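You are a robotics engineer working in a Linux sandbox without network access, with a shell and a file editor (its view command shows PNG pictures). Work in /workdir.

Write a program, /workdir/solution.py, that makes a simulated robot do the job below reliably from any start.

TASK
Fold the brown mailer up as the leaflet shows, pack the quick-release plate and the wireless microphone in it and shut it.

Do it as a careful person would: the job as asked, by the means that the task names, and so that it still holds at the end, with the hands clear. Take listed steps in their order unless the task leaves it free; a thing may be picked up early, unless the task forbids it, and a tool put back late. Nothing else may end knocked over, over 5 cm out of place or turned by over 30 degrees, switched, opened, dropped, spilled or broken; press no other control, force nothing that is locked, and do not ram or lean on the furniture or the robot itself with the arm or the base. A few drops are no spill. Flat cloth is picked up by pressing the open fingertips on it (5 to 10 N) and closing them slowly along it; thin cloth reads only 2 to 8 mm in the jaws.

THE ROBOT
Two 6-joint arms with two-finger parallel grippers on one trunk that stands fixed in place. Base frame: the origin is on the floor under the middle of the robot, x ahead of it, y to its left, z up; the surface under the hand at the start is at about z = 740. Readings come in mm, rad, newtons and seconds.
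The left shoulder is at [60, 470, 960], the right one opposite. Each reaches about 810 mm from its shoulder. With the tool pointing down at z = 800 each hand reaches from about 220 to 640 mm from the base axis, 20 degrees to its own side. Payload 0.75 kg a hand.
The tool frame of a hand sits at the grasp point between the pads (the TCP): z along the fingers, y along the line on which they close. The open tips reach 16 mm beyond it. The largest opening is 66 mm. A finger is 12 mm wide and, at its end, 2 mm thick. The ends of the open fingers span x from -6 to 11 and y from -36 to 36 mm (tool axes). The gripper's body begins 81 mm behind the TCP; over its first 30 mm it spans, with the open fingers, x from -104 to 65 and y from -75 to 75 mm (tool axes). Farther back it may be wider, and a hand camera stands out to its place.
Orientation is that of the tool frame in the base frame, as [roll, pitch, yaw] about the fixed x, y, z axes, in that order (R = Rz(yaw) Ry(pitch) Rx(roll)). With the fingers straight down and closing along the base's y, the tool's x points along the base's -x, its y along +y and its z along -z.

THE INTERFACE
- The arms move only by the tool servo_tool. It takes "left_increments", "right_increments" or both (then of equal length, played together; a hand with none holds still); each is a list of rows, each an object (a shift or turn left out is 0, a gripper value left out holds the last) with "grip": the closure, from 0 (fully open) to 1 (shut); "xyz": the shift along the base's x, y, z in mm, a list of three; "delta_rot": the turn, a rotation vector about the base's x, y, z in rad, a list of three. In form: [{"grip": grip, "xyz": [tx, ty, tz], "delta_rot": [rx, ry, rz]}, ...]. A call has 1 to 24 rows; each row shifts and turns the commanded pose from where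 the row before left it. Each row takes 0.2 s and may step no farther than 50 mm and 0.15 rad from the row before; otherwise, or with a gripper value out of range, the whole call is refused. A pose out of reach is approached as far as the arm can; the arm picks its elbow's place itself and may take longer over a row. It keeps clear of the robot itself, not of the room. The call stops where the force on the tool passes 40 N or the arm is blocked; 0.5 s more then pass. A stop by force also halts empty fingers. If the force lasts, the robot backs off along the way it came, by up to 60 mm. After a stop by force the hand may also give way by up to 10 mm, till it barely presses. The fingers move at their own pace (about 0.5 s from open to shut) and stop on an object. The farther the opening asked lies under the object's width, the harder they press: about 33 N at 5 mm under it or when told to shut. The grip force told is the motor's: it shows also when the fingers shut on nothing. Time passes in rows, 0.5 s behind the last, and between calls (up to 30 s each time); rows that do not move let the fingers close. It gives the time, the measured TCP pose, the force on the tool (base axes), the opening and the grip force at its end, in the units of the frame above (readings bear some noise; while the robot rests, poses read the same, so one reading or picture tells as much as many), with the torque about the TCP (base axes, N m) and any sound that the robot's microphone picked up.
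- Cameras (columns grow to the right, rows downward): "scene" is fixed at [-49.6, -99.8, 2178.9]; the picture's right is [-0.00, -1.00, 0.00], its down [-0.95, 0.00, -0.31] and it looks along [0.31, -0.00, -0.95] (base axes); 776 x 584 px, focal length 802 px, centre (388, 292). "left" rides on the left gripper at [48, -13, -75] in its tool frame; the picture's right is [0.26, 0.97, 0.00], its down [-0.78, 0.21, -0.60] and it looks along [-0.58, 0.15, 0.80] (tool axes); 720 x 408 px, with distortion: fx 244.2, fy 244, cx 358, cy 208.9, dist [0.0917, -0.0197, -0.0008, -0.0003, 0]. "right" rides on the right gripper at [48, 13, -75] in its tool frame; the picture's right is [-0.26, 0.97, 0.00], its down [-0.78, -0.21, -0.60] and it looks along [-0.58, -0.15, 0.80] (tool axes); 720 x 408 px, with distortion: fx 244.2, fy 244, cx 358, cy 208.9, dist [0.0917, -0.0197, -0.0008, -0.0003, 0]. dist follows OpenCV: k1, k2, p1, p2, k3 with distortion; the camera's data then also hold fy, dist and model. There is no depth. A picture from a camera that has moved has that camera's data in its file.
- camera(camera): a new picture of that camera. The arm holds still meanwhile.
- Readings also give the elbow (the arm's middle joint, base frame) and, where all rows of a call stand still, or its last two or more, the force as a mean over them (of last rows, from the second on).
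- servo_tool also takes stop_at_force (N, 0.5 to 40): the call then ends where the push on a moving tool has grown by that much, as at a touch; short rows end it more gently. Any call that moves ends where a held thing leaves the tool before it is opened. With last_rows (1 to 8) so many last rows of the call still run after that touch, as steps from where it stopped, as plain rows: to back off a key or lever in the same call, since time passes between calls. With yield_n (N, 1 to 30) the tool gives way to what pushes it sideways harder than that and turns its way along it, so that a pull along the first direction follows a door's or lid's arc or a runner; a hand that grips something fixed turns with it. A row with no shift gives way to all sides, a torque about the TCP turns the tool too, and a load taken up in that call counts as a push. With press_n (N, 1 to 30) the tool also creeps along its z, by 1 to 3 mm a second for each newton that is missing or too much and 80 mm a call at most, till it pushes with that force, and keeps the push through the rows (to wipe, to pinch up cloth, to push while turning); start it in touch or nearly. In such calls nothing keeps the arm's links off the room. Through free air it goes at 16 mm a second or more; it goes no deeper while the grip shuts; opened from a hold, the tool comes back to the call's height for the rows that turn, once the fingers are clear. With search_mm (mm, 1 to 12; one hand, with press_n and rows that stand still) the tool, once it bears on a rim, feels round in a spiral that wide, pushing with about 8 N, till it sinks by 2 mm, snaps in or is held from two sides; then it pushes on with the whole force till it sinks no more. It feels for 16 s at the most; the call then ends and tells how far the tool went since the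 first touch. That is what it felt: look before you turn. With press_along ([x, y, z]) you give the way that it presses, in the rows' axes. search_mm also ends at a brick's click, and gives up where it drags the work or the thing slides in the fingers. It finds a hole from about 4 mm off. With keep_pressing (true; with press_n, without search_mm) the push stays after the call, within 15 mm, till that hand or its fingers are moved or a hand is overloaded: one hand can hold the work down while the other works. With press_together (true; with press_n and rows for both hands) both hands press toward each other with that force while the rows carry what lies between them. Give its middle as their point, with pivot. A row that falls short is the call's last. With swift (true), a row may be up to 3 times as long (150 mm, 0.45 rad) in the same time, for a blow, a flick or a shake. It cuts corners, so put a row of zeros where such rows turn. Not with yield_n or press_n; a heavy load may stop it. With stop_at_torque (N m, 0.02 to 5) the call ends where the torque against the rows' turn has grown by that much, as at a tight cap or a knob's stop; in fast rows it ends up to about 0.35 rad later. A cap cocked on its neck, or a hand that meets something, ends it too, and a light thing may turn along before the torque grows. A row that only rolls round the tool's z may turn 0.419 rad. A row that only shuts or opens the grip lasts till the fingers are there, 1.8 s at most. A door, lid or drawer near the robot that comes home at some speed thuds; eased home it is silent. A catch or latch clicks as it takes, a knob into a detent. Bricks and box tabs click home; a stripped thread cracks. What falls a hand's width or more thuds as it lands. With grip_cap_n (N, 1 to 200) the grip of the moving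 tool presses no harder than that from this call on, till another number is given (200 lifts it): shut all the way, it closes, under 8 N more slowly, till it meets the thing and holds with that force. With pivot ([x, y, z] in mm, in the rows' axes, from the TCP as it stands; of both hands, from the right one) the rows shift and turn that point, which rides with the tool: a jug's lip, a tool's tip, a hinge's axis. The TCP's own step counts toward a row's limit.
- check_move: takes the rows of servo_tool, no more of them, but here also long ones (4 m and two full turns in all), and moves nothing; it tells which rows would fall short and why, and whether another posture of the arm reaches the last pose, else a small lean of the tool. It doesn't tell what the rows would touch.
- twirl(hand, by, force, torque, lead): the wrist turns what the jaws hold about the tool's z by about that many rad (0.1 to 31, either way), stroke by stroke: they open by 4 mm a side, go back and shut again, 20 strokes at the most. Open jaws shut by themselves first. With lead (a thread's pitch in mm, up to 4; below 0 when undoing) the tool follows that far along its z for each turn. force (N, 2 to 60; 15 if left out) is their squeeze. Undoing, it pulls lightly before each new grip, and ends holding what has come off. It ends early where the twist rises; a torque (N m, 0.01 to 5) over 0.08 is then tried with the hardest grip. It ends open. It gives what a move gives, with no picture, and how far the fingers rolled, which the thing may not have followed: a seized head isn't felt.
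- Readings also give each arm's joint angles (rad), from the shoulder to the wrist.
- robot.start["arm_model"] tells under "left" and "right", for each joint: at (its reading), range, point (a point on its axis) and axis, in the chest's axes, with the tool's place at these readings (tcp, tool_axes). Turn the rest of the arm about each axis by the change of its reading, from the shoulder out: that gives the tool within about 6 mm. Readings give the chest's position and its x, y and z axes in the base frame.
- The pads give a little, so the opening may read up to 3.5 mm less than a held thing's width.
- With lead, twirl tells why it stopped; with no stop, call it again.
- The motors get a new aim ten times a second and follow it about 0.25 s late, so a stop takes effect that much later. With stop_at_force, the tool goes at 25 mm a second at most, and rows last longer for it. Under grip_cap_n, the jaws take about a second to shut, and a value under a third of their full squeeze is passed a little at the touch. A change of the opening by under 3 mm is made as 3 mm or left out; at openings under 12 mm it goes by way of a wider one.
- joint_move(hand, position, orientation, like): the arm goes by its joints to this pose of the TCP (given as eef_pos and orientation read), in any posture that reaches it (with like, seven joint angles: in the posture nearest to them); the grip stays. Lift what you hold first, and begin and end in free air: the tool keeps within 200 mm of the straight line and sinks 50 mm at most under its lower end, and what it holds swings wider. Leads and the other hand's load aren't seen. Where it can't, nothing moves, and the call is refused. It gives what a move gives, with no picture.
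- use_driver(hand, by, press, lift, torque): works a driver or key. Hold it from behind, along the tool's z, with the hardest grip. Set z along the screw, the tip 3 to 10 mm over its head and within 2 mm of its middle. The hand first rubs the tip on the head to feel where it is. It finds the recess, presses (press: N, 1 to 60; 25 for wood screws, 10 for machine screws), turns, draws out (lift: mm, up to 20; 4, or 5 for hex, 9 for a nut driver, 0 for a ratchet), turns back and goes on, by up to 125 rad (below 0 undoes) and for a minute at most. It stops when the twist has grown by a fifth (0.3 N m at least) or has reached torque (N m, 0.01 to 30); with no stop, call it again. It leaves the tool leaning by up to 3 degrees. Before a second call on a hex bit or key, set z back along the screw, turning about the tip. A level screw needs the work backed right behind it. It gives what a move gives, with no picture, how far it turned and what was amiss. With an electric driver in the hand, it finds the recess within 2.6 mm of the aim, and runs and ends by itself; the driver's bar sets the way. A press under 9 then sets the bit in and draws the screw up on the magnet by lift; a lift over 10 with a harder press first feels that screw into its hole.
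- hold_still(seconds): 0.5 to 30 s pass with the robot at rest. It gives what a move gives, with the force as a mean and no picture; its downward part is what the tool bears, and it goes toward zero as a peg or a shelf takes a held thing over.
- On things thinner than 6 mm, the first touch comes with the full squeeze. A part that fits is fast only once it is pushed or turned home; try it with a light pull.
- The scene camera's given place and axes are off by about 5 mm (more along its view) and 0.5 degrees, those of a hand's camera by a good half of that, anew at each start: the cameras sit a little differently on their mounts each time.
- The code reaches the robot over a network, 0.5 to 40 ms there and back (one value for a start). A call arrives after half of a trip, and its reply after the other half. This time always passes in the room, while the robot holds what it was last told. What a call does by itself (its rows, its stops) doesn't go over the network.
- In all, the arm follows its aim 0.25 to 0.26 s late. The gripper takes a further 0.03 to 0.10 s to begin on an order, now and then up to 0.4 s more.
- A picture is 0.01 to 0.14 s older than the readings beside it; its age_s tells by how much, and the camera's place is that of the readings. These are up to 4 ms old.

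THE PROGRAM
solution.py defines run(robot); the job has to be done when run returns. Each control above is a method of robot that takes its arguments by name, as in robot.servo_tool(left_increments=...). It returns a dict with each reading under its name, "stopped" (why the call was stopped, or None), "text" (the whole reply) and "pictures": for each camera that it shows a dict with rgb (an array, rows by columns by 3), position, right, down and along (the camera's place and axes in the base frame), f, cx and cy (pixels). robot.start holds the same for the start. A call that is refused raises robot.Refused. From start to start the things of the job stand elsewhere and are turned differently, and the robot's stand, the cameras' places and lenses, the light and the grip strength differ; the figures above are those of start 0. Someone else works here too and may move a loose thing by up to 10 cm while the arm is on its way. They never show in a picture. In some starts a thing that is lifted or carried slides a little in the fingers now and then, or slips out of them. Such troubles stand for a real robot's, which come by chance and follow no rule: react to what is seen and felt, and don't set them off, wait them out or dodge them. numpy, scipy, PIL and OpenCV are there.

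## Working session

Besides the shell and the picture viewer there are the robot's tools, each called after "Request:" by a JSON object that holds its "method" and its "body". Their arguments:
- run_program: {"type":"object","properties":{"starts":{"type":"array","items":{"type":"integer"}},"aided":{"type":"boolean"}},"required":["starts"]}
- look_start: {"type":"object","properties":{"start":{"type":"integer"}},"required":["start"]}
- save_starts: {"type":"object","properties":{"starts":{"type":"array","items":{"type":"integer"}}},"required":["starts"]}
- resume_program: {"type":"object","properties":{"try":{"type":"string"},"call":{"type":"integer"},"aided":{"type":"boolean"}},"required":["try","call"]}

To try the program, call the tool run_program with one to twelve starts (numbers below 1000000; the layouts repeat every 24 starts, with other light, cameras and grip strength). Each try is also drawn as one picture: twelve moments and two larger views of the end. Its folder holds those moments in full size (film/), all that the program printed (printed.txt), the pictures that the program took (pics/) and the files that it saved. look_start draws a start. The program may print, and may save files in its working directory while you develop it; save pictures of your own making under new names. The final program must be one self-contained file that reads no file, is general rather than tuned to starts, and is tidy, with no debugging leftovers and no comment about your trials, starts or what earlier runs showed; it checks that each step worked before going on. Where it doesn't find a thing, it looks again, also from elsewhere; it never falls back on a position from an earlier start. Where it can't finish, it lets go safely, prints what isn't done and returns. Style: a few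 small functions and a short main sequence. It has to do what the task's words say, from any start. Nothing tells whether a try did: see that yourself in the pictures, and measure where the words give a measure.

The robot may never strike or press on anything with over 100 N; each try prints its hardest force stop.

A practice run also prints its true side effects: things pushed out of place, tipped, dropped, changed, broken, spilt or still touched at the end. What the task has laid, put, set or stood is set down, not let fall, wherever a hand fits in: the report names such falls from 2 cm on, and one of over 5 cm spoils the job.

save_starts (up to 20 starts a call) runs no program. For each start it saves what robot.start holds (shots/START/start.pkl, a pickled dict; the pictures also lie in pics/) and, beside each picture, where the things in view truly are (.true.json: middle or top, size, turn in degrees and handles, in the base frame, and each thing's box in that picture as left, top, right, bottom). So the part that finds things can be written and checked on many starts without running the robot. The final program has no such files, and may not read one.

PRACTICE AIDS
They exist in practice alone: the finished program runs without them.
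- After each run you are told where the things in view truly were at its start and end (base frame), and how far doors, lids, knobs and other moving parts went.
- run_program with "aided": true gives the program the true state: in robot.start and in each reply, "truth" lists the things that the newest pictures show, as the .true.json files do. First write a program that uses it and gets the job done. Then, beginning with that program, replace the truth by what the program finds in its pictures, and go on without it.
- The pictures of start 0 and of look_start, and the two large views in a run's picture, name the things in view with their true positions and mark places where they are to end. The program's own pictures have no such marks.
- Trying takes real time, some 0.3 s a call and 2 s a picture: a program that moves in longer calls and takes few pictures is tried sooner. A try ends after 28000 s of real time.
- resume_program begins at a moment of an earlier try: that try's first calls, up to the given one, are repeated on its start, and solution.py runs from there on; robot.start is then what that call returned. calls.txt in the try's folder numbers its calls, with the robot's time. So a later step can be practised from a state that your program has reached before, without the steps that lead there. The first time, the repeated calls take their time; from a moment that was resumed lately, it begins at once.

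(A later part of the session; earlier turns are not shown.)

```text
truly, at the end (base frame, mm): brown mailer left wall top middle [360.0, 103.0, 805.0], turned to 79.9 degrees (shut 90.0, open 0.0); brown mailer left outer wall middle [360.0, 106.0, 773.0], turned to 89.6 degrees (shut 90.0, open 0.0); brown mailer left inner wall middle [360.0, 99.0, 775.0], turned to 99.4 degrees (shut 90.0, open 0.0); brown mailer right wall top middle [354.0, -87.0, 805.0], turned to 78.6 degrees (shut 90.0, open 0.0); brown mailer left lid wing middle [361.0, 95.0, 779.0], turned to 89.1 degrees (shut 90.0, open 0.0); brown mailer right outer wall middle [353.0, -91.0, 773.0], turned to 89.7 degrees (shut 90.0, open 0.0); brown mailer right inner wall middle [354.0, -84.0, 775.0], turned to 100.6 degrees (shut 90.0, open 0.0); brown mailer right lid wing middle [355.0, -80.0, 779.0], turned to 89.1 degrees (shut 90.0, open 0.0); brown mailer lid middle [358.0, 8.0, 802.0], turned to 91.5 degrees (shut 90.0, open 0.0); brown mailer front wall middle [295.0, 10.0, 773.0], turned to 89.2 degrees (shut 90.0, open 0.0); brown mailer tuck flap middle [298.0, 10.0, 772.0], turned to 88.1 degrees (shut 90.0, open 0.0); brown mailer back wall middle [418.0, 6.0, 773.0], turned to 90.7 degrees (shut 90.0, open 0.0); leaflet middle [727.0, -352.0, 873.0], turned -91.0 degrees
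truly, parts that move: brown mailer right outer wall turns from 90 (shut) to 0 (open) degrees: 0 at the start, -0.1 to 93.2 on the way, 89.7 at the end; brown mailer right wall top turns from 90 (shut) to 0 (open) degrees: 0 at the start, 0 to 90.1 on the way, 78.6 at the end; brown mailer right back ear turns from 90 (shut) to 0 (open) degrees: 0 at the start, -16.9 to 163.8 on the way, 89.6 at the end; brown mailer right inner wall turns from 90 (shut) to 0 (open) degrees: 0 at the start, 0 to 110.5 on the way, 100.6 at the end; brown mailer left front ear turns from 90 (shut) to 0 (open) degrees: -0 at the start, -16.7 to 169.4 on the way, 89.5 at the end; brown mailer left outer wall turns from 90 (shut) to 0 (open) degrees: 0 at the start, -0.2 to 90.4 on the way, 89.6 at the end; brown mailer right front ear turns from 90 (shut) to 0 (open) degrees: -0 at the start, -16.2 to 172 on the way, 89.6 at the end; brown mailer left wall top turns from 90 (shut) to 0 (open) degrees: 0 at the start, 0 to 98.2 on the way, 79.9 at the end
Backing off: right hand out of reach, approached as far as the arm can
Backing off: right hand out of reach, approached as far as the arm can
FAIL shut the card does not stay folded

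start 51: the program ran to its end; ended at 706 s after 464 calls; force stops 0; side effects: none; picture: runs/071_start51/film.png
truly, at the start (base frame, mm): brown mailer middle [323.0, -104.0, 741.0], turned -87.0 degrees; quick-release plate middle [510.0, 250.0, 748.0], turned -156.0 degrees; brown mailer inside top [327.0, -104.0, 743.0], turned -87.0 degrees; wireless microphone middle [474.0, -288.0, 749.0], turned -93.0 degrees; brown mailer right back ear middle [421.0, -221.0, 741.0], turned to 0.0 degrees (shut 90.0, open 0.0); brown mailer right outer wall middle [330.0, -234.0, 741.0], turned to 0.0 degrees (shut 90.0, open 0.0); brown mailer right wall top middle [331.0, -268.0, 741.0], turned to 0.0 degrees (shut 90.0, open 0.0); brown mailer right inner wall middle [333.0, -303.0, 741.0], turned to 0.0 degrees (shut 90.0, open 0.0); brown mailer right lid wing middle [514.0, -204.0, 741.0], turned to 0.0 degrees (shut 90.0, open 0.0); brown mailer back wall middle [416.0, -99.0, 741.0], turned to -0.0 degrees (shut 90.0, open 0.0); brown mailer right front ear middle [238.0, -231.0, 741.0], turned to -0.0 degrees (shut 90.0, open 0.0); brown mailer lid middle [507.0, -94.0, 741.0], turned to -0.0 degrees (shut 90.0, open 0.0); brown mailer left wall top middle [314.0, 61.0, 741.0], turned to 0.0 degrees (shut 90.0, open 0.0); brown mailer left inner wall middle [312.0, 95.0, 741.0], turned to 0.0 degrees (shut 90.0, open 0.0); brown mailer front wall middle [230.0, -109.0, 741.0], turned to 0.0 degrees (shut 90.0, open 0.0); brown mailer left outer wall middle [316.0, 26.0, 741.0], turned to 0.0 degrees (shut 90.0, open 0.0)
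truly, at the end (base frame, mm): brown mailer middle [460.0, 17.0, 741.0], turned -82.0 degrees; quick-release plate middle [407.0, 426.0, 748.0], turned 147.0 degrees; brown mailer inside top [464.0, 18.0, 743.0], turned -82.0 degrees; wireless microphone middle [399.0, -434.0, 749.0], turned 33.0 degrees; brown mailer left inner wall middle [433.0, 214.0, 742.0], turned to 0.3 degrees (shut 90.0, open 0.0); brown mailer left wall top middle [438.0, 180.0, 742.0], turned to 0.5 degrees (shut 90.0, open 0.0); brown mailer left front ear middle [353.0, 121.0, 758.0], turned to 35.9 degrees (shut 90.0, open 0.0); brown mailer right inner wall middle [487.0, -180.0, 742.0], turned to -0.2 degrees (shut 90.0, open 0.0); brown mailer left outer wall middle [442.0, 146.0, 742.0], turned to 0.0 degrees (shut 90.0, open 0.0); brown mailer right front ear middle [383.0, -98.0, 768.0], turned to 71.9 degrees (shut 90.0, open 0.0); brown mailer right wall top middle [482.0, -146.0, 742.0], turned to 0.4 degrees (shut 90.0, open 0.0); brown mailer left back ear middle [518.0, 148.0, 769.0], turned to 6.2 degrees (shut 90.0, open 0.0); brown mailer right outer wall middle [478.0, -112.0, 741.0], turned to -0.0 degrees (shut 90.0, open 0.0); brown mailer left lid wing middle [571.0, 144.0, 847.0], turned to 0.4 degrees (shut 90.0, open 0.0); brown mailer right back ear middle [554.0, -94.0, 767.0], turned to -0.5 degrees (shut 90.0, open 0.0); leaflet middle [701.0, -414.0, 873.0], turned -96.0 degrees
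truly, parts that move: brown mailer right back ear turns from 90 (shut) to 0 (open) degrees: 0 at the start, -16.8 to 74.5 on the way, -0.5 at the end; brown mailer right outer wall turns from 90 (shut) to 0 (open) degrees: 0 at the start, -0.1 to 0.7 on the way, -0 at the end; brown mailer right wall top turns from 90 (shut) to 0 (open) degrees: 0 at the start, 0 to 0.6 on the way, 0.4 at the end; brown mailer right inner wall turns from 90 (shut) to 0 (open) degrees: 0 at the start, -0.2 to 0 on the way, -0.2 at the end; brown mailer right lid wing turns from 90 (shut) to 0 (open) degrees: 0 at the start, 0 to 0.2 on the way, 0.2 at the end; brown mailer back wall turns from 90 (shut) to 0 (open) degrees: -0 at the start, -0.2 to 139.1 on the way, 56.3 at the end; brown mailer right front ear turns from 90 (shut) to 0 (open) degrees: -0 at the start, -0.1 to 134 on the way, 71.9 at the end; brown mailer lid turns from 90 (shut) to 0 (open) degrees: -0 at the start, -0.6 to 0.2 on the way, -0.1 at the end
Backing off: the jaws have missed the card
Backing off: the jaws have missed the card
FAIL front the wall does not stay up

start 54: the program ran to its end; ended at 968 s after 551 calls; force stops 0; side effects: none; picture: runs/071_start54/film.png
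truly, at the start (base frame, mm): brown mailer middle [397.0, 168.0, 741.0], turned -79.0 degrees; quick-release plate middle [612.0, 410.0, 748.0], turned 121.0 degrees; brown mailer inside top [401.0, 169.0, 743.0], turned -79.0 degrees; wireless microphone middle [491.0, -298.0, 749.0], turned 47.0 degrees; brown mailer left back ear middle [464.0, 306.0, 741.0], turned to 0.0 degrees (shut 90.0, open 0.0); brown mailer left outer wall middle [372.0, 296.0, 741.0], turned to 0.0 degrees (shut 90.0, open 0.0); brown mailer left wall top middle [365.0, 330.0, 741.0], turned to 0.0 degrees (shut 90.0, open 0.0); brown mailer left inner wall middle [359.0, 364.0, 741.0], turned to 0.0 degrees (shut 90.0, open 0.0); brown mailer left lid wing middle [558.0, 313.0, 741.0], turned to 0.0 degrees (shut 90.0, open 0.0); brown mailer back wall middle [489.0, 186.0, 741.0], turned to -0.0 degrees (shut 90.0, open 0.0); brown mailer left front ear middle [284.0, 271.0, 741.0], turned to -0.0 degrees (shut 90.0, open 0.0); brown mailer right front ear middle [331.0, 30.0, 741.0], turned to -0.0 degrees (shut 90.0, open 0.0); brown mailer right inner wall middle [436.0, -27.0, 741.0], turned to 0.0 degrees (shut 90.0, open 0.0); brown mailer right wall top middle [429.0, 7.0, 741.0], turned to 0.0 degrees (shut 90.0, open 0.0); brown mailer lid middle [578.0, 204.0, 741.0], turned to -0.0 degrees (shut 90.0, open 0.0); brown mailer right outer wall middle [423.0, 41.0, 741.0], turned to 0.0 degrees (shut 90.0, open 0.0)
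truly, at the end (base frame, mm): brown mailer middle [361.0, 4.0, 741.0], turned -92.0 degrees; brown mailer left wall top middle [364.0, 99.0, 805.0], turned to 80.6 degrees (shut 90.0, open 0.0); brown mailer right wall top middle [358.0, -91.0, 805.0], turned to 80.9 degrees (shut 90.0, open 0.0); brown mailer left outer wall middle [364.0, 102.0, 773.0], turned to 89.6 degrees (shut 90.0, open 0.0); brown mailer right outer wall middle [358.0, -94.0, 773.0], turned to 89.6 degrees (shut 90.0, open 0.0); brown mailer left inner wall middle [364.0, 95.0, 775.0], turned to 98.6 degrees (shut 90.0, open 0.0); brown mailer left lid wing middle [364.0, 91.0, 779.0], turned to 89.1 degrees (shut 90.0, open 0.0); brown mailer right inner wall middle [358.0, -87.0, 775.0], turned to 98.4 degrees (shut 90.0, open 0.0); brown mailer right lid wing middle [359.0, -83.0, 779.0], turned to 89.1 degrees (shut 90.0, open 0.0); brown mailer lid middle [362.0, 4.0, 802.0], turned to 91.5 degrees (shut 90.0, open 0.0); brown mailer front wall middle [299.0, 6.0, 773.0], turned to 89.2 degrees (shut 90.0, open 0.0); brown mailer tuck flap middle [302.0, 6.0, 772.0], turned to 88.1 degrees (shut 90.0, open 0.0); brown mailer back wall middle [422.0, 2.0, 773.0], turned to 90.7 degrees (shut 90.0, open 0.0); leaflet middle [747.0, -301.0, 873.0], turned -81.0 degrees
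truly, parts that move: brown mailer left back ear turns from 90 (shut) to 0 (open) degrees: 0 at the start, -16.7 to 166.4 on the way, 89.6 at the end; brown mailer left outer wall turns from 90 (shut) to 0 (open) degrees: 0 at the start, -0.1 to 90.4 on the way, 89.6 at the end; brown mailer left wall top turns from 90 (shut) to 0 (open) degrees: 0 at the start, 0 to 98.1 on the way, 80.6 at the end; brown mailer left inner wall turns from 90 (shut) to 0 (open) degrees: 0 at the start, 0 to 109.6 on the way, 98.6 at the end; brown mailer left lid wing turns from 90 (shut) to 0 (open) degrees: 0 at the start, 0 to 103 on the way, 89.1 at the end; brown mailer back wall turns from 90 (shut) to 0 (open) degrees: -0 at the start, -0.2 to 139.1 on the way, 90.7 at the end; brown mailer left front ear turns from 90 (shut) to 0 (open) degrees: -0 at the start, -16.5 to 171 on the way, 89.5 at the end; brown mailer right front ear turns from 90 (shut) to 0 (open) degrees: -0 at the start, -16.5 to 170.5 on the way, 89.5 at the end
Backing off: right hand out of reach, approached as far as the arm can
Backing off: right hand out of reach, approached as far as the arm can
FAIL shut the card does not stay folded

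start 55: the program ran to its end; ended at 743 s after 451 calls; force stops 1, the hardest at 40 N; side effects: none; picture: runs/071_start55/film.png
truly, at the start (base frame, mm): brown mailer middle [300.0, -25.0, 741.0], turned -102.0 degrees; quick-release plate middle [489.0, 365.0, 748.0], turned -31.0 degrees; brown mailer inside top [304.0, -25.0, 743.0], turned -102.0 degrees; wireless microphone middle [382.0, -278.0, 749.0], turned 32.0 degrees; brown mailer left inner wall middle [342.0, 170.0, 741.0], turned to 0.0 degrees (shut 90.0, open 0.0); brown mailer left wall top middle [335.0, 137.0, 741.0], turned to 0.0 degrees (shut 90.0, open 0.0); brown mailer left outer wall middle [327.0, 103.0, 741.0], turned to 0.0 degrees (shut 90.0, open 0.0); brown mailer left back ear middle [415.0, 76.0, 741.0], turned to 0.0 degrees (shut 90.0, open 0.0); brown mailer right outer wall middle [272.0, -152.0, 741.0], turned to 0.0 degrees (shut 90.0, open 0.0); brown mailer right back ear middle [363.0, -164.0, 741.0], turned to 0.0 degrees (shut 90.0, open 0.0); brown mailer right wall top middle [265.0, -186.0, 741.0], turned to 0.0 degrees (shut 90.0, open 0.0); brown mailer left front ear middle [236.0, 115.0, 741.0], turned to -0.0 degrees (shut 90.0, open 0.0); brown mailer right inner wall middle [258.0, -219.0, 741.0], turned to 0.0 degrees (shut 90.0, open 0.0); brown mailer back wall middle [391.0, -44.0, 741.0], turned to -0.0 degrees (shut 90.0, open 0.0); brown mailer right front ear middle [184.0, -125.0, 741.0], turned to -0.0 degrees (shut 90.0, open 0.0); brown mailer right lid wing middle [458.0, -172.0, 741.0], turned to 0.0 degrees (shut 90.0, open 0.0)
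truly, at the end (base frame, mm): brown mailer middle [376.0, -6.0, 741.0], turned -100.0 degrees; quick-release plate middle [392.0, 428.0, 748.0], turned -34.0 degrees; brown mailer inside top [380.0, -7.0, 743.0], turned -100.0 degrees; wireless microphone middle [387.0, -428.0, 749.0], turned 31.0 degrees; brown mailer right inner wall middle [351.0, -151.0, 791.0], turned to 63.1 degrees (shut 90.0, open 0.0); brown mailer right wall top middle [349.0, -164.0, 762.0], turned to 41.2 degrees (shut 90.0, open 0.0); brown mailer left inner wall middle [410.0, 188.0, 754.0], turned to 22.5 degrees (shut 90.0, open 0.0); brown mailer left wall top middle [404.0, 157.0, 742.0], turned to 0.5 degrees (shut 90.0, open 0.0); brown mailer right outer wall middle [355.0, -133.0, 750.0], turned to 15.9 degrees (shut 90.0, open 0.0); brown mailer right lid wing middle [474.0, -135.0, 852.0], turned to 0.2 degrees (shut 90.0, open 0.0); brown mailer right back ear middle [410.0, -112.0, 781.0], turned to 82.3 degrees (shut 90.0, open 0.0); brown mailer left front ear middle [348.0, 98.0, 779.0], turned to 84.2 degrees (shut 90.0, open 0.0); brown mailer right front ear middle [315.0, -94.0, 779.0], turned to 85.4 degrees (shut 90.0, open 0.0); brown mailer left outer wall middle [398.0, 122.0, 742.0], turned to 0.4 degrees (shut 90.0, open 0.0); brown mailer left back ear middle [443.0, 82.0, 781.0], turned to 84.4 degrees (shut 90.0, open 0.0); brown mailer left lid wing middle [511.0, 83.0, 852.0], turned to 0.9 degrees (shut 90.0, open 0.0)
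truly, parts that move: brown mailer left inner wall turns from 90 (shut) to 0 (open) degrees: 0 at the start, 0 to 53 on the way, 22.5 at the end; brown mailer left wall top turns from 90 (shut) to 0 (open) degrees: 0 at the start, 0 to 10.3 on the way, 0.5 at the end; brown mailer left outer wall turns from 90 (shut) to 0 (open) degrees: 0 at the start, -0.1 to 0.8 on the way, 0.4 at the end; brown mailer left back ear turns from 90 (shut) to 0 (open) degrees: 0 at the start, -16.9 to 167 on the way, 84.4 at the end; brown mailer right outer wall turns from 90 (shut) to 0 (open) degrees: 0 at the start, 0 to 93.6 on the way, 15.9 at the end; brown mailer right back ear turns from 90 (shut) to 0 (open) degrees: 0 at the start, -16.8 to 163.1 on the way, 82.3 at the end; brown mailer right wall top turns from 90 (shut) to 0 (open) degrees: 0 at the start, 0 to 76.8 on the way, 41.2 at the end; brown mailer left front ear turns from 90 (shut) to 0 (open) degrees: -0 at the start, -16.5 to 166.4 on the way, 84.2 at the end
Backing off: the item is not in the fingers
Backing off: stopped in row 8 (right hand): the force on the tool passed its limit at 40 N (the readings are from after the stop); the commanded pose is now the measured one
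Backing off: the side has not rolled over
Backing off: the side has not rolled over
FAIL lockR the side does not lock

start 56: the program ran to its end; ended at 1122 s after 652 calls; force stops 0; side effects: none; picture: runs/071_start56/film.png
truly, at the start (base frame, mm): brown mailer middle [442.0, -37.0, 741.0], turned 134.0 degrees; quick-release plate middle [502.0, 281.0, 748.0], turned 161.0 degrees; brown mailer inside top [440.0, -40.0, 743.0], turned 134.0 degrees; wireless microphone middle [451.0, -497.0, 749.0], turned -141.0 degrees; brown mailer right outer wall middle [352.0, 57.0, 741.0], turned to 0.0 degrees (shut 90.0, open 0.0); brown mailer right wall top middle [328.0, 82.0, 741.0], turned to 0.0 degrees (shut 90.0, open 0.0); brown mailer right inner wall middle [304.0, 106.0, 741.0], turned to 0.0 degrees (shut 90.0, open 0.0); brown mailer right front ear middle [423.0, 115.0, 741.0], turned to -0.0 degrees (shut 90.0, open 0.0); brown mailer right back ear middle [291.0, -13.0, 741.0], turned to 0.0 degrees (shut 90.0, open 0.0); brown mailer lid middle [310.0, -165.0, 741.0], turned to -0.0 degrees (shut 90.0, open 0.0); brown mailer front wall middle [509.0, 28.0, 741.0], turned to 0.0 degrees (shut 90.0, open 0.0); brown mailer back wall middle [375.0, -102.0, 741.0], turned to -0.0 degrees (shut 90.0, open 0.0); brown mailer tuck flap middle [247.0, -226.0, 741.0], turned to -0.0 degrees (shut 90.0, open 0.0); brown mailer left lid wing middle [386.0, -245.0, 741.0], turned to 0.0 degrees (shut 90.0, open 0.0); brown mailer right lid wing middle [232.0, -87.0, 741.0], turned to 0.0 degrees (shut 90.0, open 0.0); brown mailer left back ear middle [462.0, -189.0, 741.0], turned to 0.0 degrees (shut 90.0, open 0.0)
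truly, at the end (base frame, mm): brown mailer right wall top middle [365.0, -108.0, 805.0], turned to 84.9 degrees (shut 90.0, open 0.0); brown mailer right outer wall middle [365.0, -112.0, 773.0], turned to 89.6 degrees (shut 90.0, open 0.0); brown mailer right inner wall middle [365.0, -104.0, 774.0], turned to 94.4 degrees (shut 90.0, open 0.0); brown mailer right lid wing middle [366.0, -100.0, 779.0], turned to 89.0 degrees (shut 90.0, open 0.0); brown mailer left wall top middle [365.0, 82.0, 805.0], turned to 79.4 degrees (shut 90.0, open 0.0); brown mailer left outer wall middle [365.0, 85.0, 773.0], turned to 89.7 degrees (shut 90.0, open 0.0); brown mailer left inner wall middle [365.0, 78.0, 775.0], turned to 99.8 degrees (shut 90.0, open 0.0); brown mailer left lid wing middle [366.0, 74.0, 779.0], turned to 89.1 degrees (shut 90.0, open 0.0); brown mailer lid middle [366.0, -13.0, 802.0], turned to 91.5 degrees (shut 90.0, open 0.0); brown mailer front wall middle [303.0, -13.0, 773.0], turned to 89.3 degrees (shut 90.0, open 0.0); brown mailer tuck flap middle [306.0, -13.0, 772.0], turned to 88.1 degrees (shut 90.0, open 0.0); brown mailer back wall middle [426.0, -13.0, 773.0], turned to 90.7 degrees (shut 90.0, open 0.0); leaflet middle [714.0, -486.0, 873.0], turned -93.0 degrees
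truly, parts that move: brown mailer right outer wall turns from 90 (shut) to 0 (open) degrees: 0 at the start, 0 to 93.4 on the way, 89.6 at the end; brown mailer right wall top turns from 90 (shut) to 0 (open) degrees: 0 at the start, -0.4 to 89.3 on the way, 84.9 at the end; brown mailer right inner wall turns from 90 (shut) to 0 (open) degrees: 0 at the start, 0 to 108.4 on the way, 94.4 at the end; brown mailer right front ear turns from 90 (shut) to 0 (open) degrees: -0 at the start, -16.3 to 170.9 on the way, 89.5 at the end; brown mailer right back ear turns from 90 (shut) to 0 (open) degrees: 0 at the start, -17.6 to 163.2 on the way, 89.6 at the end; brown mailer lid turns from 90 (shut) to 0 (open) degrees: -0 at the start, -1.7 to 91.5 on the way, 91.5 at the end; brown mailer front wall turns from 90 (shut) to 0 (open) degrees: 0 at the start, 0 to 139.2 on the way, 89.3 at the end; brown mailer back wall turns from 90 (shut) to 0 (open) degrees: -0 at the start, -0.3 to 139.3 on the way, 90.7 at the end
Backing off: right hand out of reach, approached as far as the arm can
Backing off: right hand out of reach, approached as far as the arm can
FAIL shut the card does not stay folded

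start 58: the program ran to its end; ended at 736 s after 501 calls; force stops 0; side effects: none; picture: runs/071_start58/film.png
truly, at the start (base frame, mm): brown mailer middle [388.0, 63.0, 741.0], turned 155.0 degrees; quick-release plate middle [549.0, 282.0, 748.0], turned -150.0 degrees; brown mailer inside top [386.0, 59.0, 743.0], turned 155.0 degrees; wireless microphone middle [430.0, -253.0, 749.0], turned -131.0 degrees; brown mailer lid middle [310.0, -104.0, 741.0], turned to -0.0 degrees (shut 90.0, open 0.0); brown mailer tuck flap middle [272.0, -183.0, 741.0], turned to -0.0 degrees (shut 90.0, open 0.0); brown mailer left lid wing middle [409.0, -152.0, 741.0], turned to 0.0 degrees (shut 90.0, open 0.0); brown mailer right front ear middle [316.0, 198.0, 741.0], turned to -0.0 degrees (shut 90.0, open 0.0); brown mailer right outer wall middle [270.0, 118.0, 741.0], turned to 0.0 degrees (shut 90.0, open 0.0); brown mailer back wall middle [348.0, -21.0, 741.0], turned to -0.0 degrees (shut 90.0, open 0.0); brown mailer right wall top middle [239.0, 133.0, 741.0], turned to 0.0 degrees (shut 90.0, open 0.0); brown mailer front wall middle [427.0, 147.0, 741.0], turned to 0.0 degrees (shut 90.0, open 0.0); brown mailer right lid wing middle [209.0, -58.0, 741.0], turned to 0.0 degrees (shut 90.0, open 0.0); brown mailer right inner wall middle [208.0, 148.0, 741.0], turned to 0.0 degrees (shut 90.0, open 0.0); brown mailer left back ear middle [460.0, -72.0, 741.0], turned to 0.0 degrees (shut 90.0, open 0.0); brown mailer left outer wall middle [506.0, 8.0, 741.0], turned to 0.0 degrees (shut 90.0, open 0.0)
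truly, at the end (base frame, mm): brown mailer middle [442.0, 29.0, 742.0], turned -95.0 degrees; quick-release plate middle [394.0, 429.0, 748.0], turned 148.0 degrees; brown mailer inside top [446.0, 29.0, 743.0], turned -95.0 degrees; wireless microphone middle [397.0, -433.0, 749.0], turned -147.0 degrees; brown mailer left inner wall middle [458.0, 228.0, 742.0], turned to 0.3 degrees (shut 90.0, open 0.0); brown mailer left front ear middle [358.0, 137.0, 768.0], turned to 77.8 degrees (shut 90.0, open 0.0); brown mailer left wall top middle [455.0, 193.0, 742.0], turned to 0.3 degrees (shut 90.0, open 0.0); brown mailer right inner wall middle [426.0, -169.0, 742.0], turned to 0.2 degrees (shut 90.0, open 0.0); brown mailer left outer wall middle [452.0, 159.0, 742.0], turned to 0.2 degrees (shut 90.0, open 0.0); brown mailer right wall top middle [428.0, -135.0, 742.0], turned to 0.1 degrees (shut 90.0, open 0.0); brown mailer right front ear middle [341.0, -83.0, 752.0], turned to 22.9 degrees (shut 90.0, open 0.0); brown mailer right outer wall middle [431.0, -101.0, 742.0], turned to 0.0 degrees (shut 90.0, open 0.0); brown mailer left back ear middle [529.0, 145.0, 767.0], turned to 2.3 degrees (shut 90.0, open 0.0); brown mailer right back ear middle [510.0, -99.0, 766.0], turned to 0.9 degrees (shut 90.0, open 0.0); brown mailer left lid wing middle [583.0, 128.0, 843.0], turned to 1.2 degrees (shut 90.0, open 0.0); brown mailer front wall middle [349.0, 37.0, 742.0], turned to -0.1 degrees (shut 90.0, open 0.0)
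truly, parts that move: brown mailer lid turns from 90 (shut) to 0 (open) degrees: -0 at the start, -0.7 to 0.6 on the way, -0.7 at the end; brown mailer tuck flap turns from 90 (shut) to 0 (open) degrees: -0 at the start, -0 to 0.2 on the way, 0.2 at the end; brown mailer left lid wing turns from 90 (shut) to 0 (open) degrees: 0 at the start, 0 to 1.6 on the way, 1.2 at the end; brown mailer right front ear turns from 90 (shut) to 0 (open) degrees: -0 at the start, -0 to 49.3 on the way, 22.9 at the end; brown mailer right outer wall turns from 90 (shut) to 0 (open) degrees: 0 at the start, -0.1 to 0.2 on the way, 0 at the end; brown mailer back wall turns from 90 (shut) to 0 (open) degrees: -0 at the start, -0.2 to 138.4 on the way, 54.9 at the end; brown mailer right wall top turns from 90 (shut) to 0 (open) degrees: 0 at the start, -0.1 to 0.9 on the way, 0.1 at the end; brown mailer front wall turns from 90 (shut) to 0 (open) degrees: 0 at the start, -0.1 to 1.1 on the way, -0.1 at the end
FAIL front the wall does not stay up

start 59: the program ran to its end; ended at 1158 s after 692 calls; force stops 0; side effects: none; picture: runs/071_start59/film.png
truly, at the start (base frame, mm): brown mailer middle [341.0, -64.0, 741.0], turned -73.0 degrees; quick-release plate middle [533.0, 253.0, 748.0], turned -167.0 degrees; brown mailer inside top [345.0, -63.0, 743.0], turned -73.0 degrees; wireless microphone middle [552.0, -287.0, 749.0], turned -95.0 degrees; brown mailer left wall top middle [291.0, 93.0, 741.0], turned to 0.0 degrees (shut 90.0, open 0.0); brown mailer right outer wall middle [380.0, -189.0, 741.0], turned to 0.0 degrees (shut 90.0, open 0.0); brown mailer right wall top middle [390.0, -222.0, 741.0], turned to 0.0 degrees (shut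 90.0, open 0.0); brown mailer left inner wall middle [281.0, 126.0, 741.0], turned to 0.0 degrees (shut 90.0, open 0.0); brown mailer left outer wall middle [302.0, 60.0, 741.0], turned to 0.0 degrees (shut 90.0, open 0.0); brown mailer left back ear middle [392.0, 80.0, 741.0], turned to 0.0 degrees (shut 90.0, open 0.0); brown mailer right inner wall middle [400.0, -255.0, 741.0], turned to 0.0 degrees (shut 90.0, open 0.0); brown mailer right front ear middle [290.0, -209.0, 741.0], turned to -0.0 degrees (shut 90.0, open 0.0); brown mailer right back ear middle [465.0, -154.0, 741.0], turned to 0.0 degrees (shut 90.0, open 0.0); brown mailer left front ear middle [217.0, 25.0, 741.0], turned to -0.0 degrees (shut 90.0, open 0.0); brown mailer left lid wing middle [485.0, 96.0, 741.0], turned to 0.0 degrees (shut 90.0, open 0.0); brown mailer front wall middle [252.0, -92.0, 741.0], turned to 0.0 degrees (shut 90.0, open 0.0)
truly, at the end (base frame, mm): brown mailer left wall top middle [361.0, 105.0, 805.0], turned to 79.4 degrees (shut 90.0, open 0.0); brown mailer left outer wall middle [361.0, 109.0, 773.0], turned to 89.7 degrees (shut 90.0, open 0.0); brown mailer left inner wall middle [360.0, 102.0, 775.0], turned to 99.8 degrees (shut 90.0, open 0.0); brown mailer left lid wing middle [361.0, 98.0, 779.0], turned to 89.1 degrees (shut 90.0, open 0.0); brown mailer right wall top middle [352.0, -85.0, 805.0], turned to 79.5 degrees (shut 90.0, open 0.0); brown mailer right outer wall middle [352.0, -88.0, 773.0], turned to 89.7 degrees (shut 90.0, open 0.0); brown mailer right inner wall middle [352.0, -81.0, 775.0], turned to 99.8 degrees (shut 90.0, open 0.0); brown mailer right lid wing middle [353.0, -77.0, 779.0], turned to 89.1 degrees (shut 90.0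, open 0.0); brown mailer lid middle [357.0, 10.0, 802.0], turned to 91.3 degrees (shut 90.0, open 0.0); brown mailer front wall middle [295.0, 13.0, 773.0], turned to 89.3 degrees (shut 90.0, open 0.0); brown mailer tuck flap middle [298.0, 13.0, 772.0], turned to 88.3 degrees (shut 90.0, open 0.0); brown mailer back wall middle [417.0, 8.0, 773.0], turned to 90.9 degrees (shut 90.0, open 0.0)
truly, parts that move: brown mailer left wall top turns from 90 (shut) to 0 (open) degrees: 0 at the start, -0.1 to 98.2 on the way, 79.4 at the end; brown mailer right outer wall turns from 90 (shut) to 0 (open) degrees: 0 at the start, -0.1 to 94.8 on the way, 89.7 at the end; brown mailer right wall top turns from 90 (shut) to 0 (open) degrees: 0 at the start, -0.3 to 94 on the way, 79.5 at the end; brown mailer left inner wall turns from 90 (shut) to 0 (open) degrees: 0 at the start, 0 to 109.2 on the way, 99.8 at the end; brown mailer left outer wall turns from 90 (shut) to 0 (open) degrees: 0 at the start, -0.1 to 90.4 on the way, 89.7 at the end; brown mailer left back ear turns from 90 (shut) to 0 (open) degrees: 0 at the start, -16.5 to 166.4 on the way, 89.6 at the end; brown mailer right inner wall turns from 90 (shut) to 0 (open) degrees: 0 at the start, 0 to 108.4 on the way, 99.8 at the end; brown mailer right front ear turns from 90 (shut) to 0 (open) degrees: -0 at the start, -16 to 171.1 on the way, 89.6 at the end
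Backing off: the item is not in the fingers
Backing off: right hand out of reach, approached as far as the arm can
Backing off: right hand out of reach, approached as far as the arm can
FAIL shut the card does not stay folded
```

```bash
cd /workdir; for s in 57 61 49 51; do echo "== $s"; sed -n '/^# back/,$p' runs/071_start$s/log.txt | head -40 | cut -c1-190; done
```

```text
== 57
# back call 148 t 187.1
   touch -0.6(-0.6) -0.3(-0.3)
    . 154 pry l[0,7,0] r[1,-6,0] 
    . 155 pry l[-2,2,-2] r[-1,-3,-3] 
    . 156 pry l[1,-2,-1] r[1,2,1] 
  look 0.59 3.5s at (316 25 -87.9)  err [0.3 0.5 0.0] lbe18(22) lt1 rbe30
   touch -0.8(-0.2) -0.7(-0.3)
    . 175 drag l[1,0,-1] r[1,0,0] 
  look 0.58 0.7s at (313 -1 -89.3)  err [0.2 0.3 0.1] L0(4) lbe18(22) lt1 rbe30
   touch -0.7(+0.1) -0.5(+0.2)
    . 193 pry l[1,11,0] r[3,-10,0] 
    . 194 pry l[0,2,-3] r[-1,-4,-2] 
    . 195 pry l[0,1,-1] r[1,2,0] 
  look 0.65 3.3s at (316 -4 -88.9)  err [-0.1 0.5 0.0] lfe1 lbe41 lt1 rfe1 rbe45
    . 211 roll_wall l[0,1,-1] r[0,1,-1] 
    . 212 pinch l[2,0,0]w3.2 r[1,0,-1]w3.1 
    . 214 roll_wall l[0,0,-1]w1.9 r[-1,-3,-4]w1.9 
    . 215 roll_wall l[-2,2,-4]w1.9 r[0,-2,-4]w1.9 
    . 216 roll_wall l[-1,1,-3] r[-2,0,-2] 
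  look 0.47 5.1s at (316 -4 -88.9)  err [0.8 -0.4 0.2] lfe1 lbe1 lw0 lo1 lt1 rfe1 rbe1
# front call 228 t 322.8
   touch -0.7(+0.0) -0.8(-0.3)
    . 235 drag l[2,0,1] r[2,1,1] 
  look 0.53 1.0s at (418 2 -90.2)  err [0.6 -0.1 0.1] F1 L-0(-6) T-0(5) lfe1 lbe1 lt1 rfe1 rbe1 rt1
   touch -0.5(+0.1) -0.7(+0.1)
    . 253 pry l[1,7,0] r[1,-6,1] 
    . 254 pry l[0,2,-1] r[1,-3,-3] 
    . 255 pry l[1,0,0] r[1,-1,0] 
  look 0.56 4.2s at (424 30 -90.7)  err [0.6 -0.3 -0.0] B55(59) L-0(-7) T-0(7) lfe67 lbe1 rfe22 rbe1 rt1
   touch -0.7(-0.1) -0.7(-0.0)
    . 274 drag l[0,0,0] r[2,0,0] 
  look 0.50 1.0s at (426 3 -90.3)  err [0.3 -0.4 0.1] L-1(-7) T-0(8) lfe66 lbe1 rfe22 rbe1
   touch -0.6(+0.1) -0.7(-0.1)
    . 292 pry l[0,3,0] r[1,-4,1] 
    . 293 pry l[-1,2,-2] r[0,-3,-2] 
    . 294 pry l[0,-1,0] r[0,1,-1] 
  look 0.50 2.7s at (434 31 -90.9)  err [0.6 -0.4 0.0] B55(60) L-1(-7) T-0(6) lfe70 lbe2 rfe22 rbe1
   touch -0.8(-0.2) -0.3(+0.4)
    . 313 drag l[1,0,0] r[2,0,0] 
  look 0.59 0.7s at (427 2 -90.5)  err [0.6 0.2 -0.1] L-1(-7) T-0(4) lfe70 lbe2 rfe22 rbe1
== 61
# back call 131 t 161.6
   touch -2.4(-2.4) -1.1(-1.1)
    . 138 pry l[2,7,1] r[0,-7,1] 
    . 139 pry l[-1,0,-3] r[-2,-1,-3] 
    . 140 pry l[-1,-2,0] r[-1,2,1] 
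  look 0.66 2.8s at (308 -26 -92.5)  err [-0.2 -0.3 0.0] L0(4) lbe42 lt1 li-0(5) rbe17
   touch -2.3(+0.2) -1.0(+0.1)
    . 159 drag l[1,0,0] r[1,-1,1] 
  look 0.67 0.8s at (313 6 -90.6)  err [-0.0 -0.2 -0.0] L0(4) lbe41 li0(5) rbe17
   touch -2.3(-0.0) -1.0(-0.0)
    . 177 pry l[3,7,2] r[1,-10,0] 
    . 178 pry l[0,3,-2] r[0,-3,-3] 
    . 179 pry l[0,-1,1] r[-2,-1,0] 
  look 0.69 3.3s at (313 38 -92.3)  err [0.0 -0.6 0.1] lbe66 li0(6) rfe1 rbe23 rw1
   touch -2.4(-0.1) -1.0(+0.1)
    . 198 drag l[2,0,0] r[1,1,0] 
  look 0.70 0.8s at (314 3 -90.7)  err [-0.3 -0.2 0.0] lbe66 li0(4) rfe1 rbe23 rw1 rt1
   touch -2.2(+0.2) -1.2(-0.2)
    . 216 pry l[2,5,0] r[2,-6,1] 
    . 217 pry l[-1,2,-4] r[-2,-3,-2] 
    . 218 pry l[-1,0,1] r[0,3,1] 
  look 0.67 3.8s at (311 36 -91.5)  err [-0.0 -0.2 0.1] lbe70 li0(5) rfe1 rbe23 rw1 rt1
   touch -2.1(+0.1) -1.1(+0.1)
    . 237 drag l[1,0,0] r[0,1,-2] 
  look 0.70 1.0s at (314 7 -90.4)  err [-0.0 -0.1 0.1] lbe70 li0(4) rfe1 rbe23 rw1
   touch -2.4(-0.3) -1.1(-0.0)
    . 255 pry l[3,4,0] r[2,-5,1] 
    . 256 pry l[0,1,-2] r[0,-2,-1] 
    . 257 pry l[-1,0,-1] r[0,1,2] 
  look 0.68 3.5s at (311 8 -91.9)  err [-0.1 -0.2 0.1] lbe70 li0(4) rfe1 rbe23 rw1
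   touch -2.4(+0.0) -1.2(-0.1)
    . 275 pry l[3,5,1] r[2,-6,1] 
    . 276 pry l[-2,3,-2] r[-1,-4,-3] 
    . 277 pry l[0,-1,1] r[1,1,1] 
  look 0.69 2.9s at (311 43 -92.2)  err [0.0 -0.4 0.1] lbe72 li0(4) rfe1 rbe23 rw1
   touch -2.4(-0.1) -1.2(+0.0)
    . 296 drag l[1,0,1] r[1,0,1] 
  look 0.69 0.8s at (315 5 -91.2)  err [0.1 -0.1 0.0] lbe72 li0(4) rfe1 rbe23 rw1
   touch -2.3(+0.1) -1.3(-0.1)
    . 314 pry l[2,3,1] r[3,-7,1] 
== 49
# back call 131 t 154.3
   touch -1.5(-1.5) 0.5(+0.5)
    . 137 pry l[3,6,0] r[1,-6,0] 
    . 138 pry l[-2,2,-3] r[-2,-3,-2] 
    . 139 pry l[0,0,-1] r[1,1,-1] 
  look 0.71 3.8s at (314 -20 -91.3)  err [0.1 0.2 -0.1] lbe31 rfe1 rbe17
   touch -1.3(+0.2) 0.9(+0.4)
    . 157 drag l[0,-1,-1] r[2,-1,0] 
  look 0.70 0.8s at (313 3 -90.7)  err [0.0 0.3 -0.0] lbe31 li0 rfe1 rbe17
   touch -1.9(-0.6) 0.4(-0.5)
    . 175 pry l[3,10,0] r[1,-10,0] 
    . 176 pry l[-1,2,-3] r[0,-3,-3] 
    . 177 pry l[0,-1,-1] r[0,1,-1] 
  look 0.72 3.4s at (315 8 -90.5)  err [0.2 0.2 -0.0] lbe47 rfe1 rbe40 rw1
    . 193 roll_wall l[0,0,-2] r[-1,0,0] 
    . 194 pinch l[1,1,-3]w3.4 r[1,0,0]w3.4 
    . 196 roll_wall l[1,2,-2]w1.7 r[0,-1,0]w1.7 
    . 197 roll_wall l[0,2,-3]w1.7 r[0,-2,-2]w1.7 
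    . 198 roll_wall l[-1,1,-3] r[-1,-1,-3] 
  look 0.64 5.2s at (316 9 -90.3)  err [1.5 -0.1 0.0] lbe2 rfe1 rw1
# front call 210 t 290.7
   touch -1.4(+0.4) 0.8(+0.4)
    . 217 drag l[0,-1,-1] r[0,2,-1] 
  look 0.66 0.9s at (422 5 -88.6)  err [0.3 0.1 -0.0] F1 L-0(-5) T-0(4) lbe2 rfe1 rw1
   touch -1.4(+0.1) 0.6(-0.2)
    . 235 pry l[0,6,0] r[0,-6,1] 
    . 236 pry l[-1,2,-2] r[0,-2,-1] 
    . 237 pry l[0,-2,-1] r[0,1,-1] 
  look 0.60 4.4s at (427 -24 -88.4)  err [0.5 0.2 -0.1] B56(61) L-0(-7) lfe22 lbe2 rfe67 rw1(-4)
   touch -1.4(-0.1) 0.5(-0.1)
    . 256 drag l[1,0,-1] r[1,0,0] 
  look 0.59 1.1s at (426 3 -88.9)  err [0.8 0.0 -0.1] L-0(-7) T-0(7) lfe22 lbe2 rfe66 rbe1 rw1
   touch -1.4(+0.1) 1.0(+0.5)
    . 274 pry l[1,2,1] r[0,-1,1] 
    . 275 pry l[-1,3,-2] r[-1,-2,-2] 
    . 276 pry l[0,0,-1] r[0,1,-1] 
  look 0.59 4.2s at (434 -25 -87.3)  err [0.4 -0.0 -0.1] B56(60) L-0(-6) T-0(7) lfe22 lbe2 rfe70 rbe1 rw1(-4)
   touch -1.6(-0.3) 0.2(-0.7)
    . 295 drag l[1,0,0] r[1,-1,0] 
  look 0.60 0.7s at (428 1 -89.7)  err [0.8 0.3 -0.0] L-0(-8) T-0(6) lfe22 lbe3 rfe70 rbe1 rw1
== 51
# back call 148 t 190.5
   touch -1.6(-1.6) 0.8(+0.8)
    . 154 pry l[3,8,1] r[2,-5,0] 
    . 155 pry l[-2,2,-3] r[0,-4,-3] 
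    . 156 pry l[0,-1,0] r[0,1,0] 
  look 0.75 3.3s at (329 8 -89.7)  err [-0.1 0.5 0.1] lbe55 rbe33
   touch -1.6(-0.0) 0.9(+0.1)
    . 174 pry l[1,7,1] r[1,-7,0] 
    . 175 pry l[0,1,-3] r[-1,-3,-4] 
    . 176 pry l[0,0,0] r[-1,1,0] 
  look 0.76 3.3s at (330 20 -89.3)  err [0.0 0.6 0.0] lfe1 lbe57 rbe35
   touch -1.3(+0.3) 0.7(-0.2)
    . 195 drag l[2,1,0] r[0,1,-2] 
  look 0.75 0.8s at (324 -2 -90.2)  err [0.0 0.5 -0.0] lfe1 lbe56 rbe35 rt1
    . 213 roll_wall l[0,1,-1] r[0,-2,-2] 
    . 214 pinch l[2,0,-1]w4.2 r[1,-1,0]w4.2 
    . 216 roll_wall l[1,2,-2]w1.9 r[0,-1,-1]w1.9 
    . 217 roll_wall l[-2,3,-4]w1.9 r[-1,-2,-3]w1.9 
    . 218 roll_wall l[0,1,-1] r[0,-1,-1] 
  look 0.68 5.6s at (324 -1 -90.8)  err [0.8 0.3 0.2] lfe1 lbe5 rbe-1 rt1
# front call 230 t 327.7
   touch -1.6(-0.3) 0.8(+0.2)
    . 237 drag l[0,-1,1] r[1,2,1] 
  look 0.64 0.9s at (438 -4 -90.9)  err [-0.3 0.2 0.0] F1 L-0(-5) T0(4) lfe1 lbe5 rbe-1
   touch -1.3(+0.3) 1.0(+0.2)
    . 255 pry l[1,7,1] r[2,-6,0] 
    . 256 pry l[0,2,-2] r[0,-2,-2] 
    . 257 pry l[0,1,0] r[0,2,0] 
  look 0.63 4.4s at (443 -33 -91.1)  err [-0.1 0.4 -0.0] B56(60) L-0(-6) lfe22 lbe6 rfe67 rbe-1
   touch -1.4(-0.1) 0.5(-0.5)
    . 276 drag l[0,0,0] r[1,0,1] 
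  look 0.59 0.6s at (437 -3 -90.7)  err [-0.5 0.5 0.1] L-0(-5) lfe22 lbe6 rfe66 rbe-1
   touch -1.3(+0.1) 0.9(+0.3)
    . 294 pry l[1,7,0] r[1,-6,0] 
    . 295 pry l[0,3,-3] r[0,-2,-2] 
    . 296 pry l[-1,1,-1] r[0,1,-1] 
  look 0.61 2.8s at (443 -28 -90.7)  err [-0.0 0.2 -0.1] B56(60) L-0(-5) lfe23 lbe6 rfe70 rbe-1
   touch -1.6(-0.3) 0.7(-0.2)
    . 315 drag l[0,-1,1] r[1,0,0] 
  look 0.58 0.7s at (436 -4 -90.9)  err [-0.2 0.6 -0.0] L-0(-6) lfe23 lbe6 lt1 rfe70 rbe-1
```

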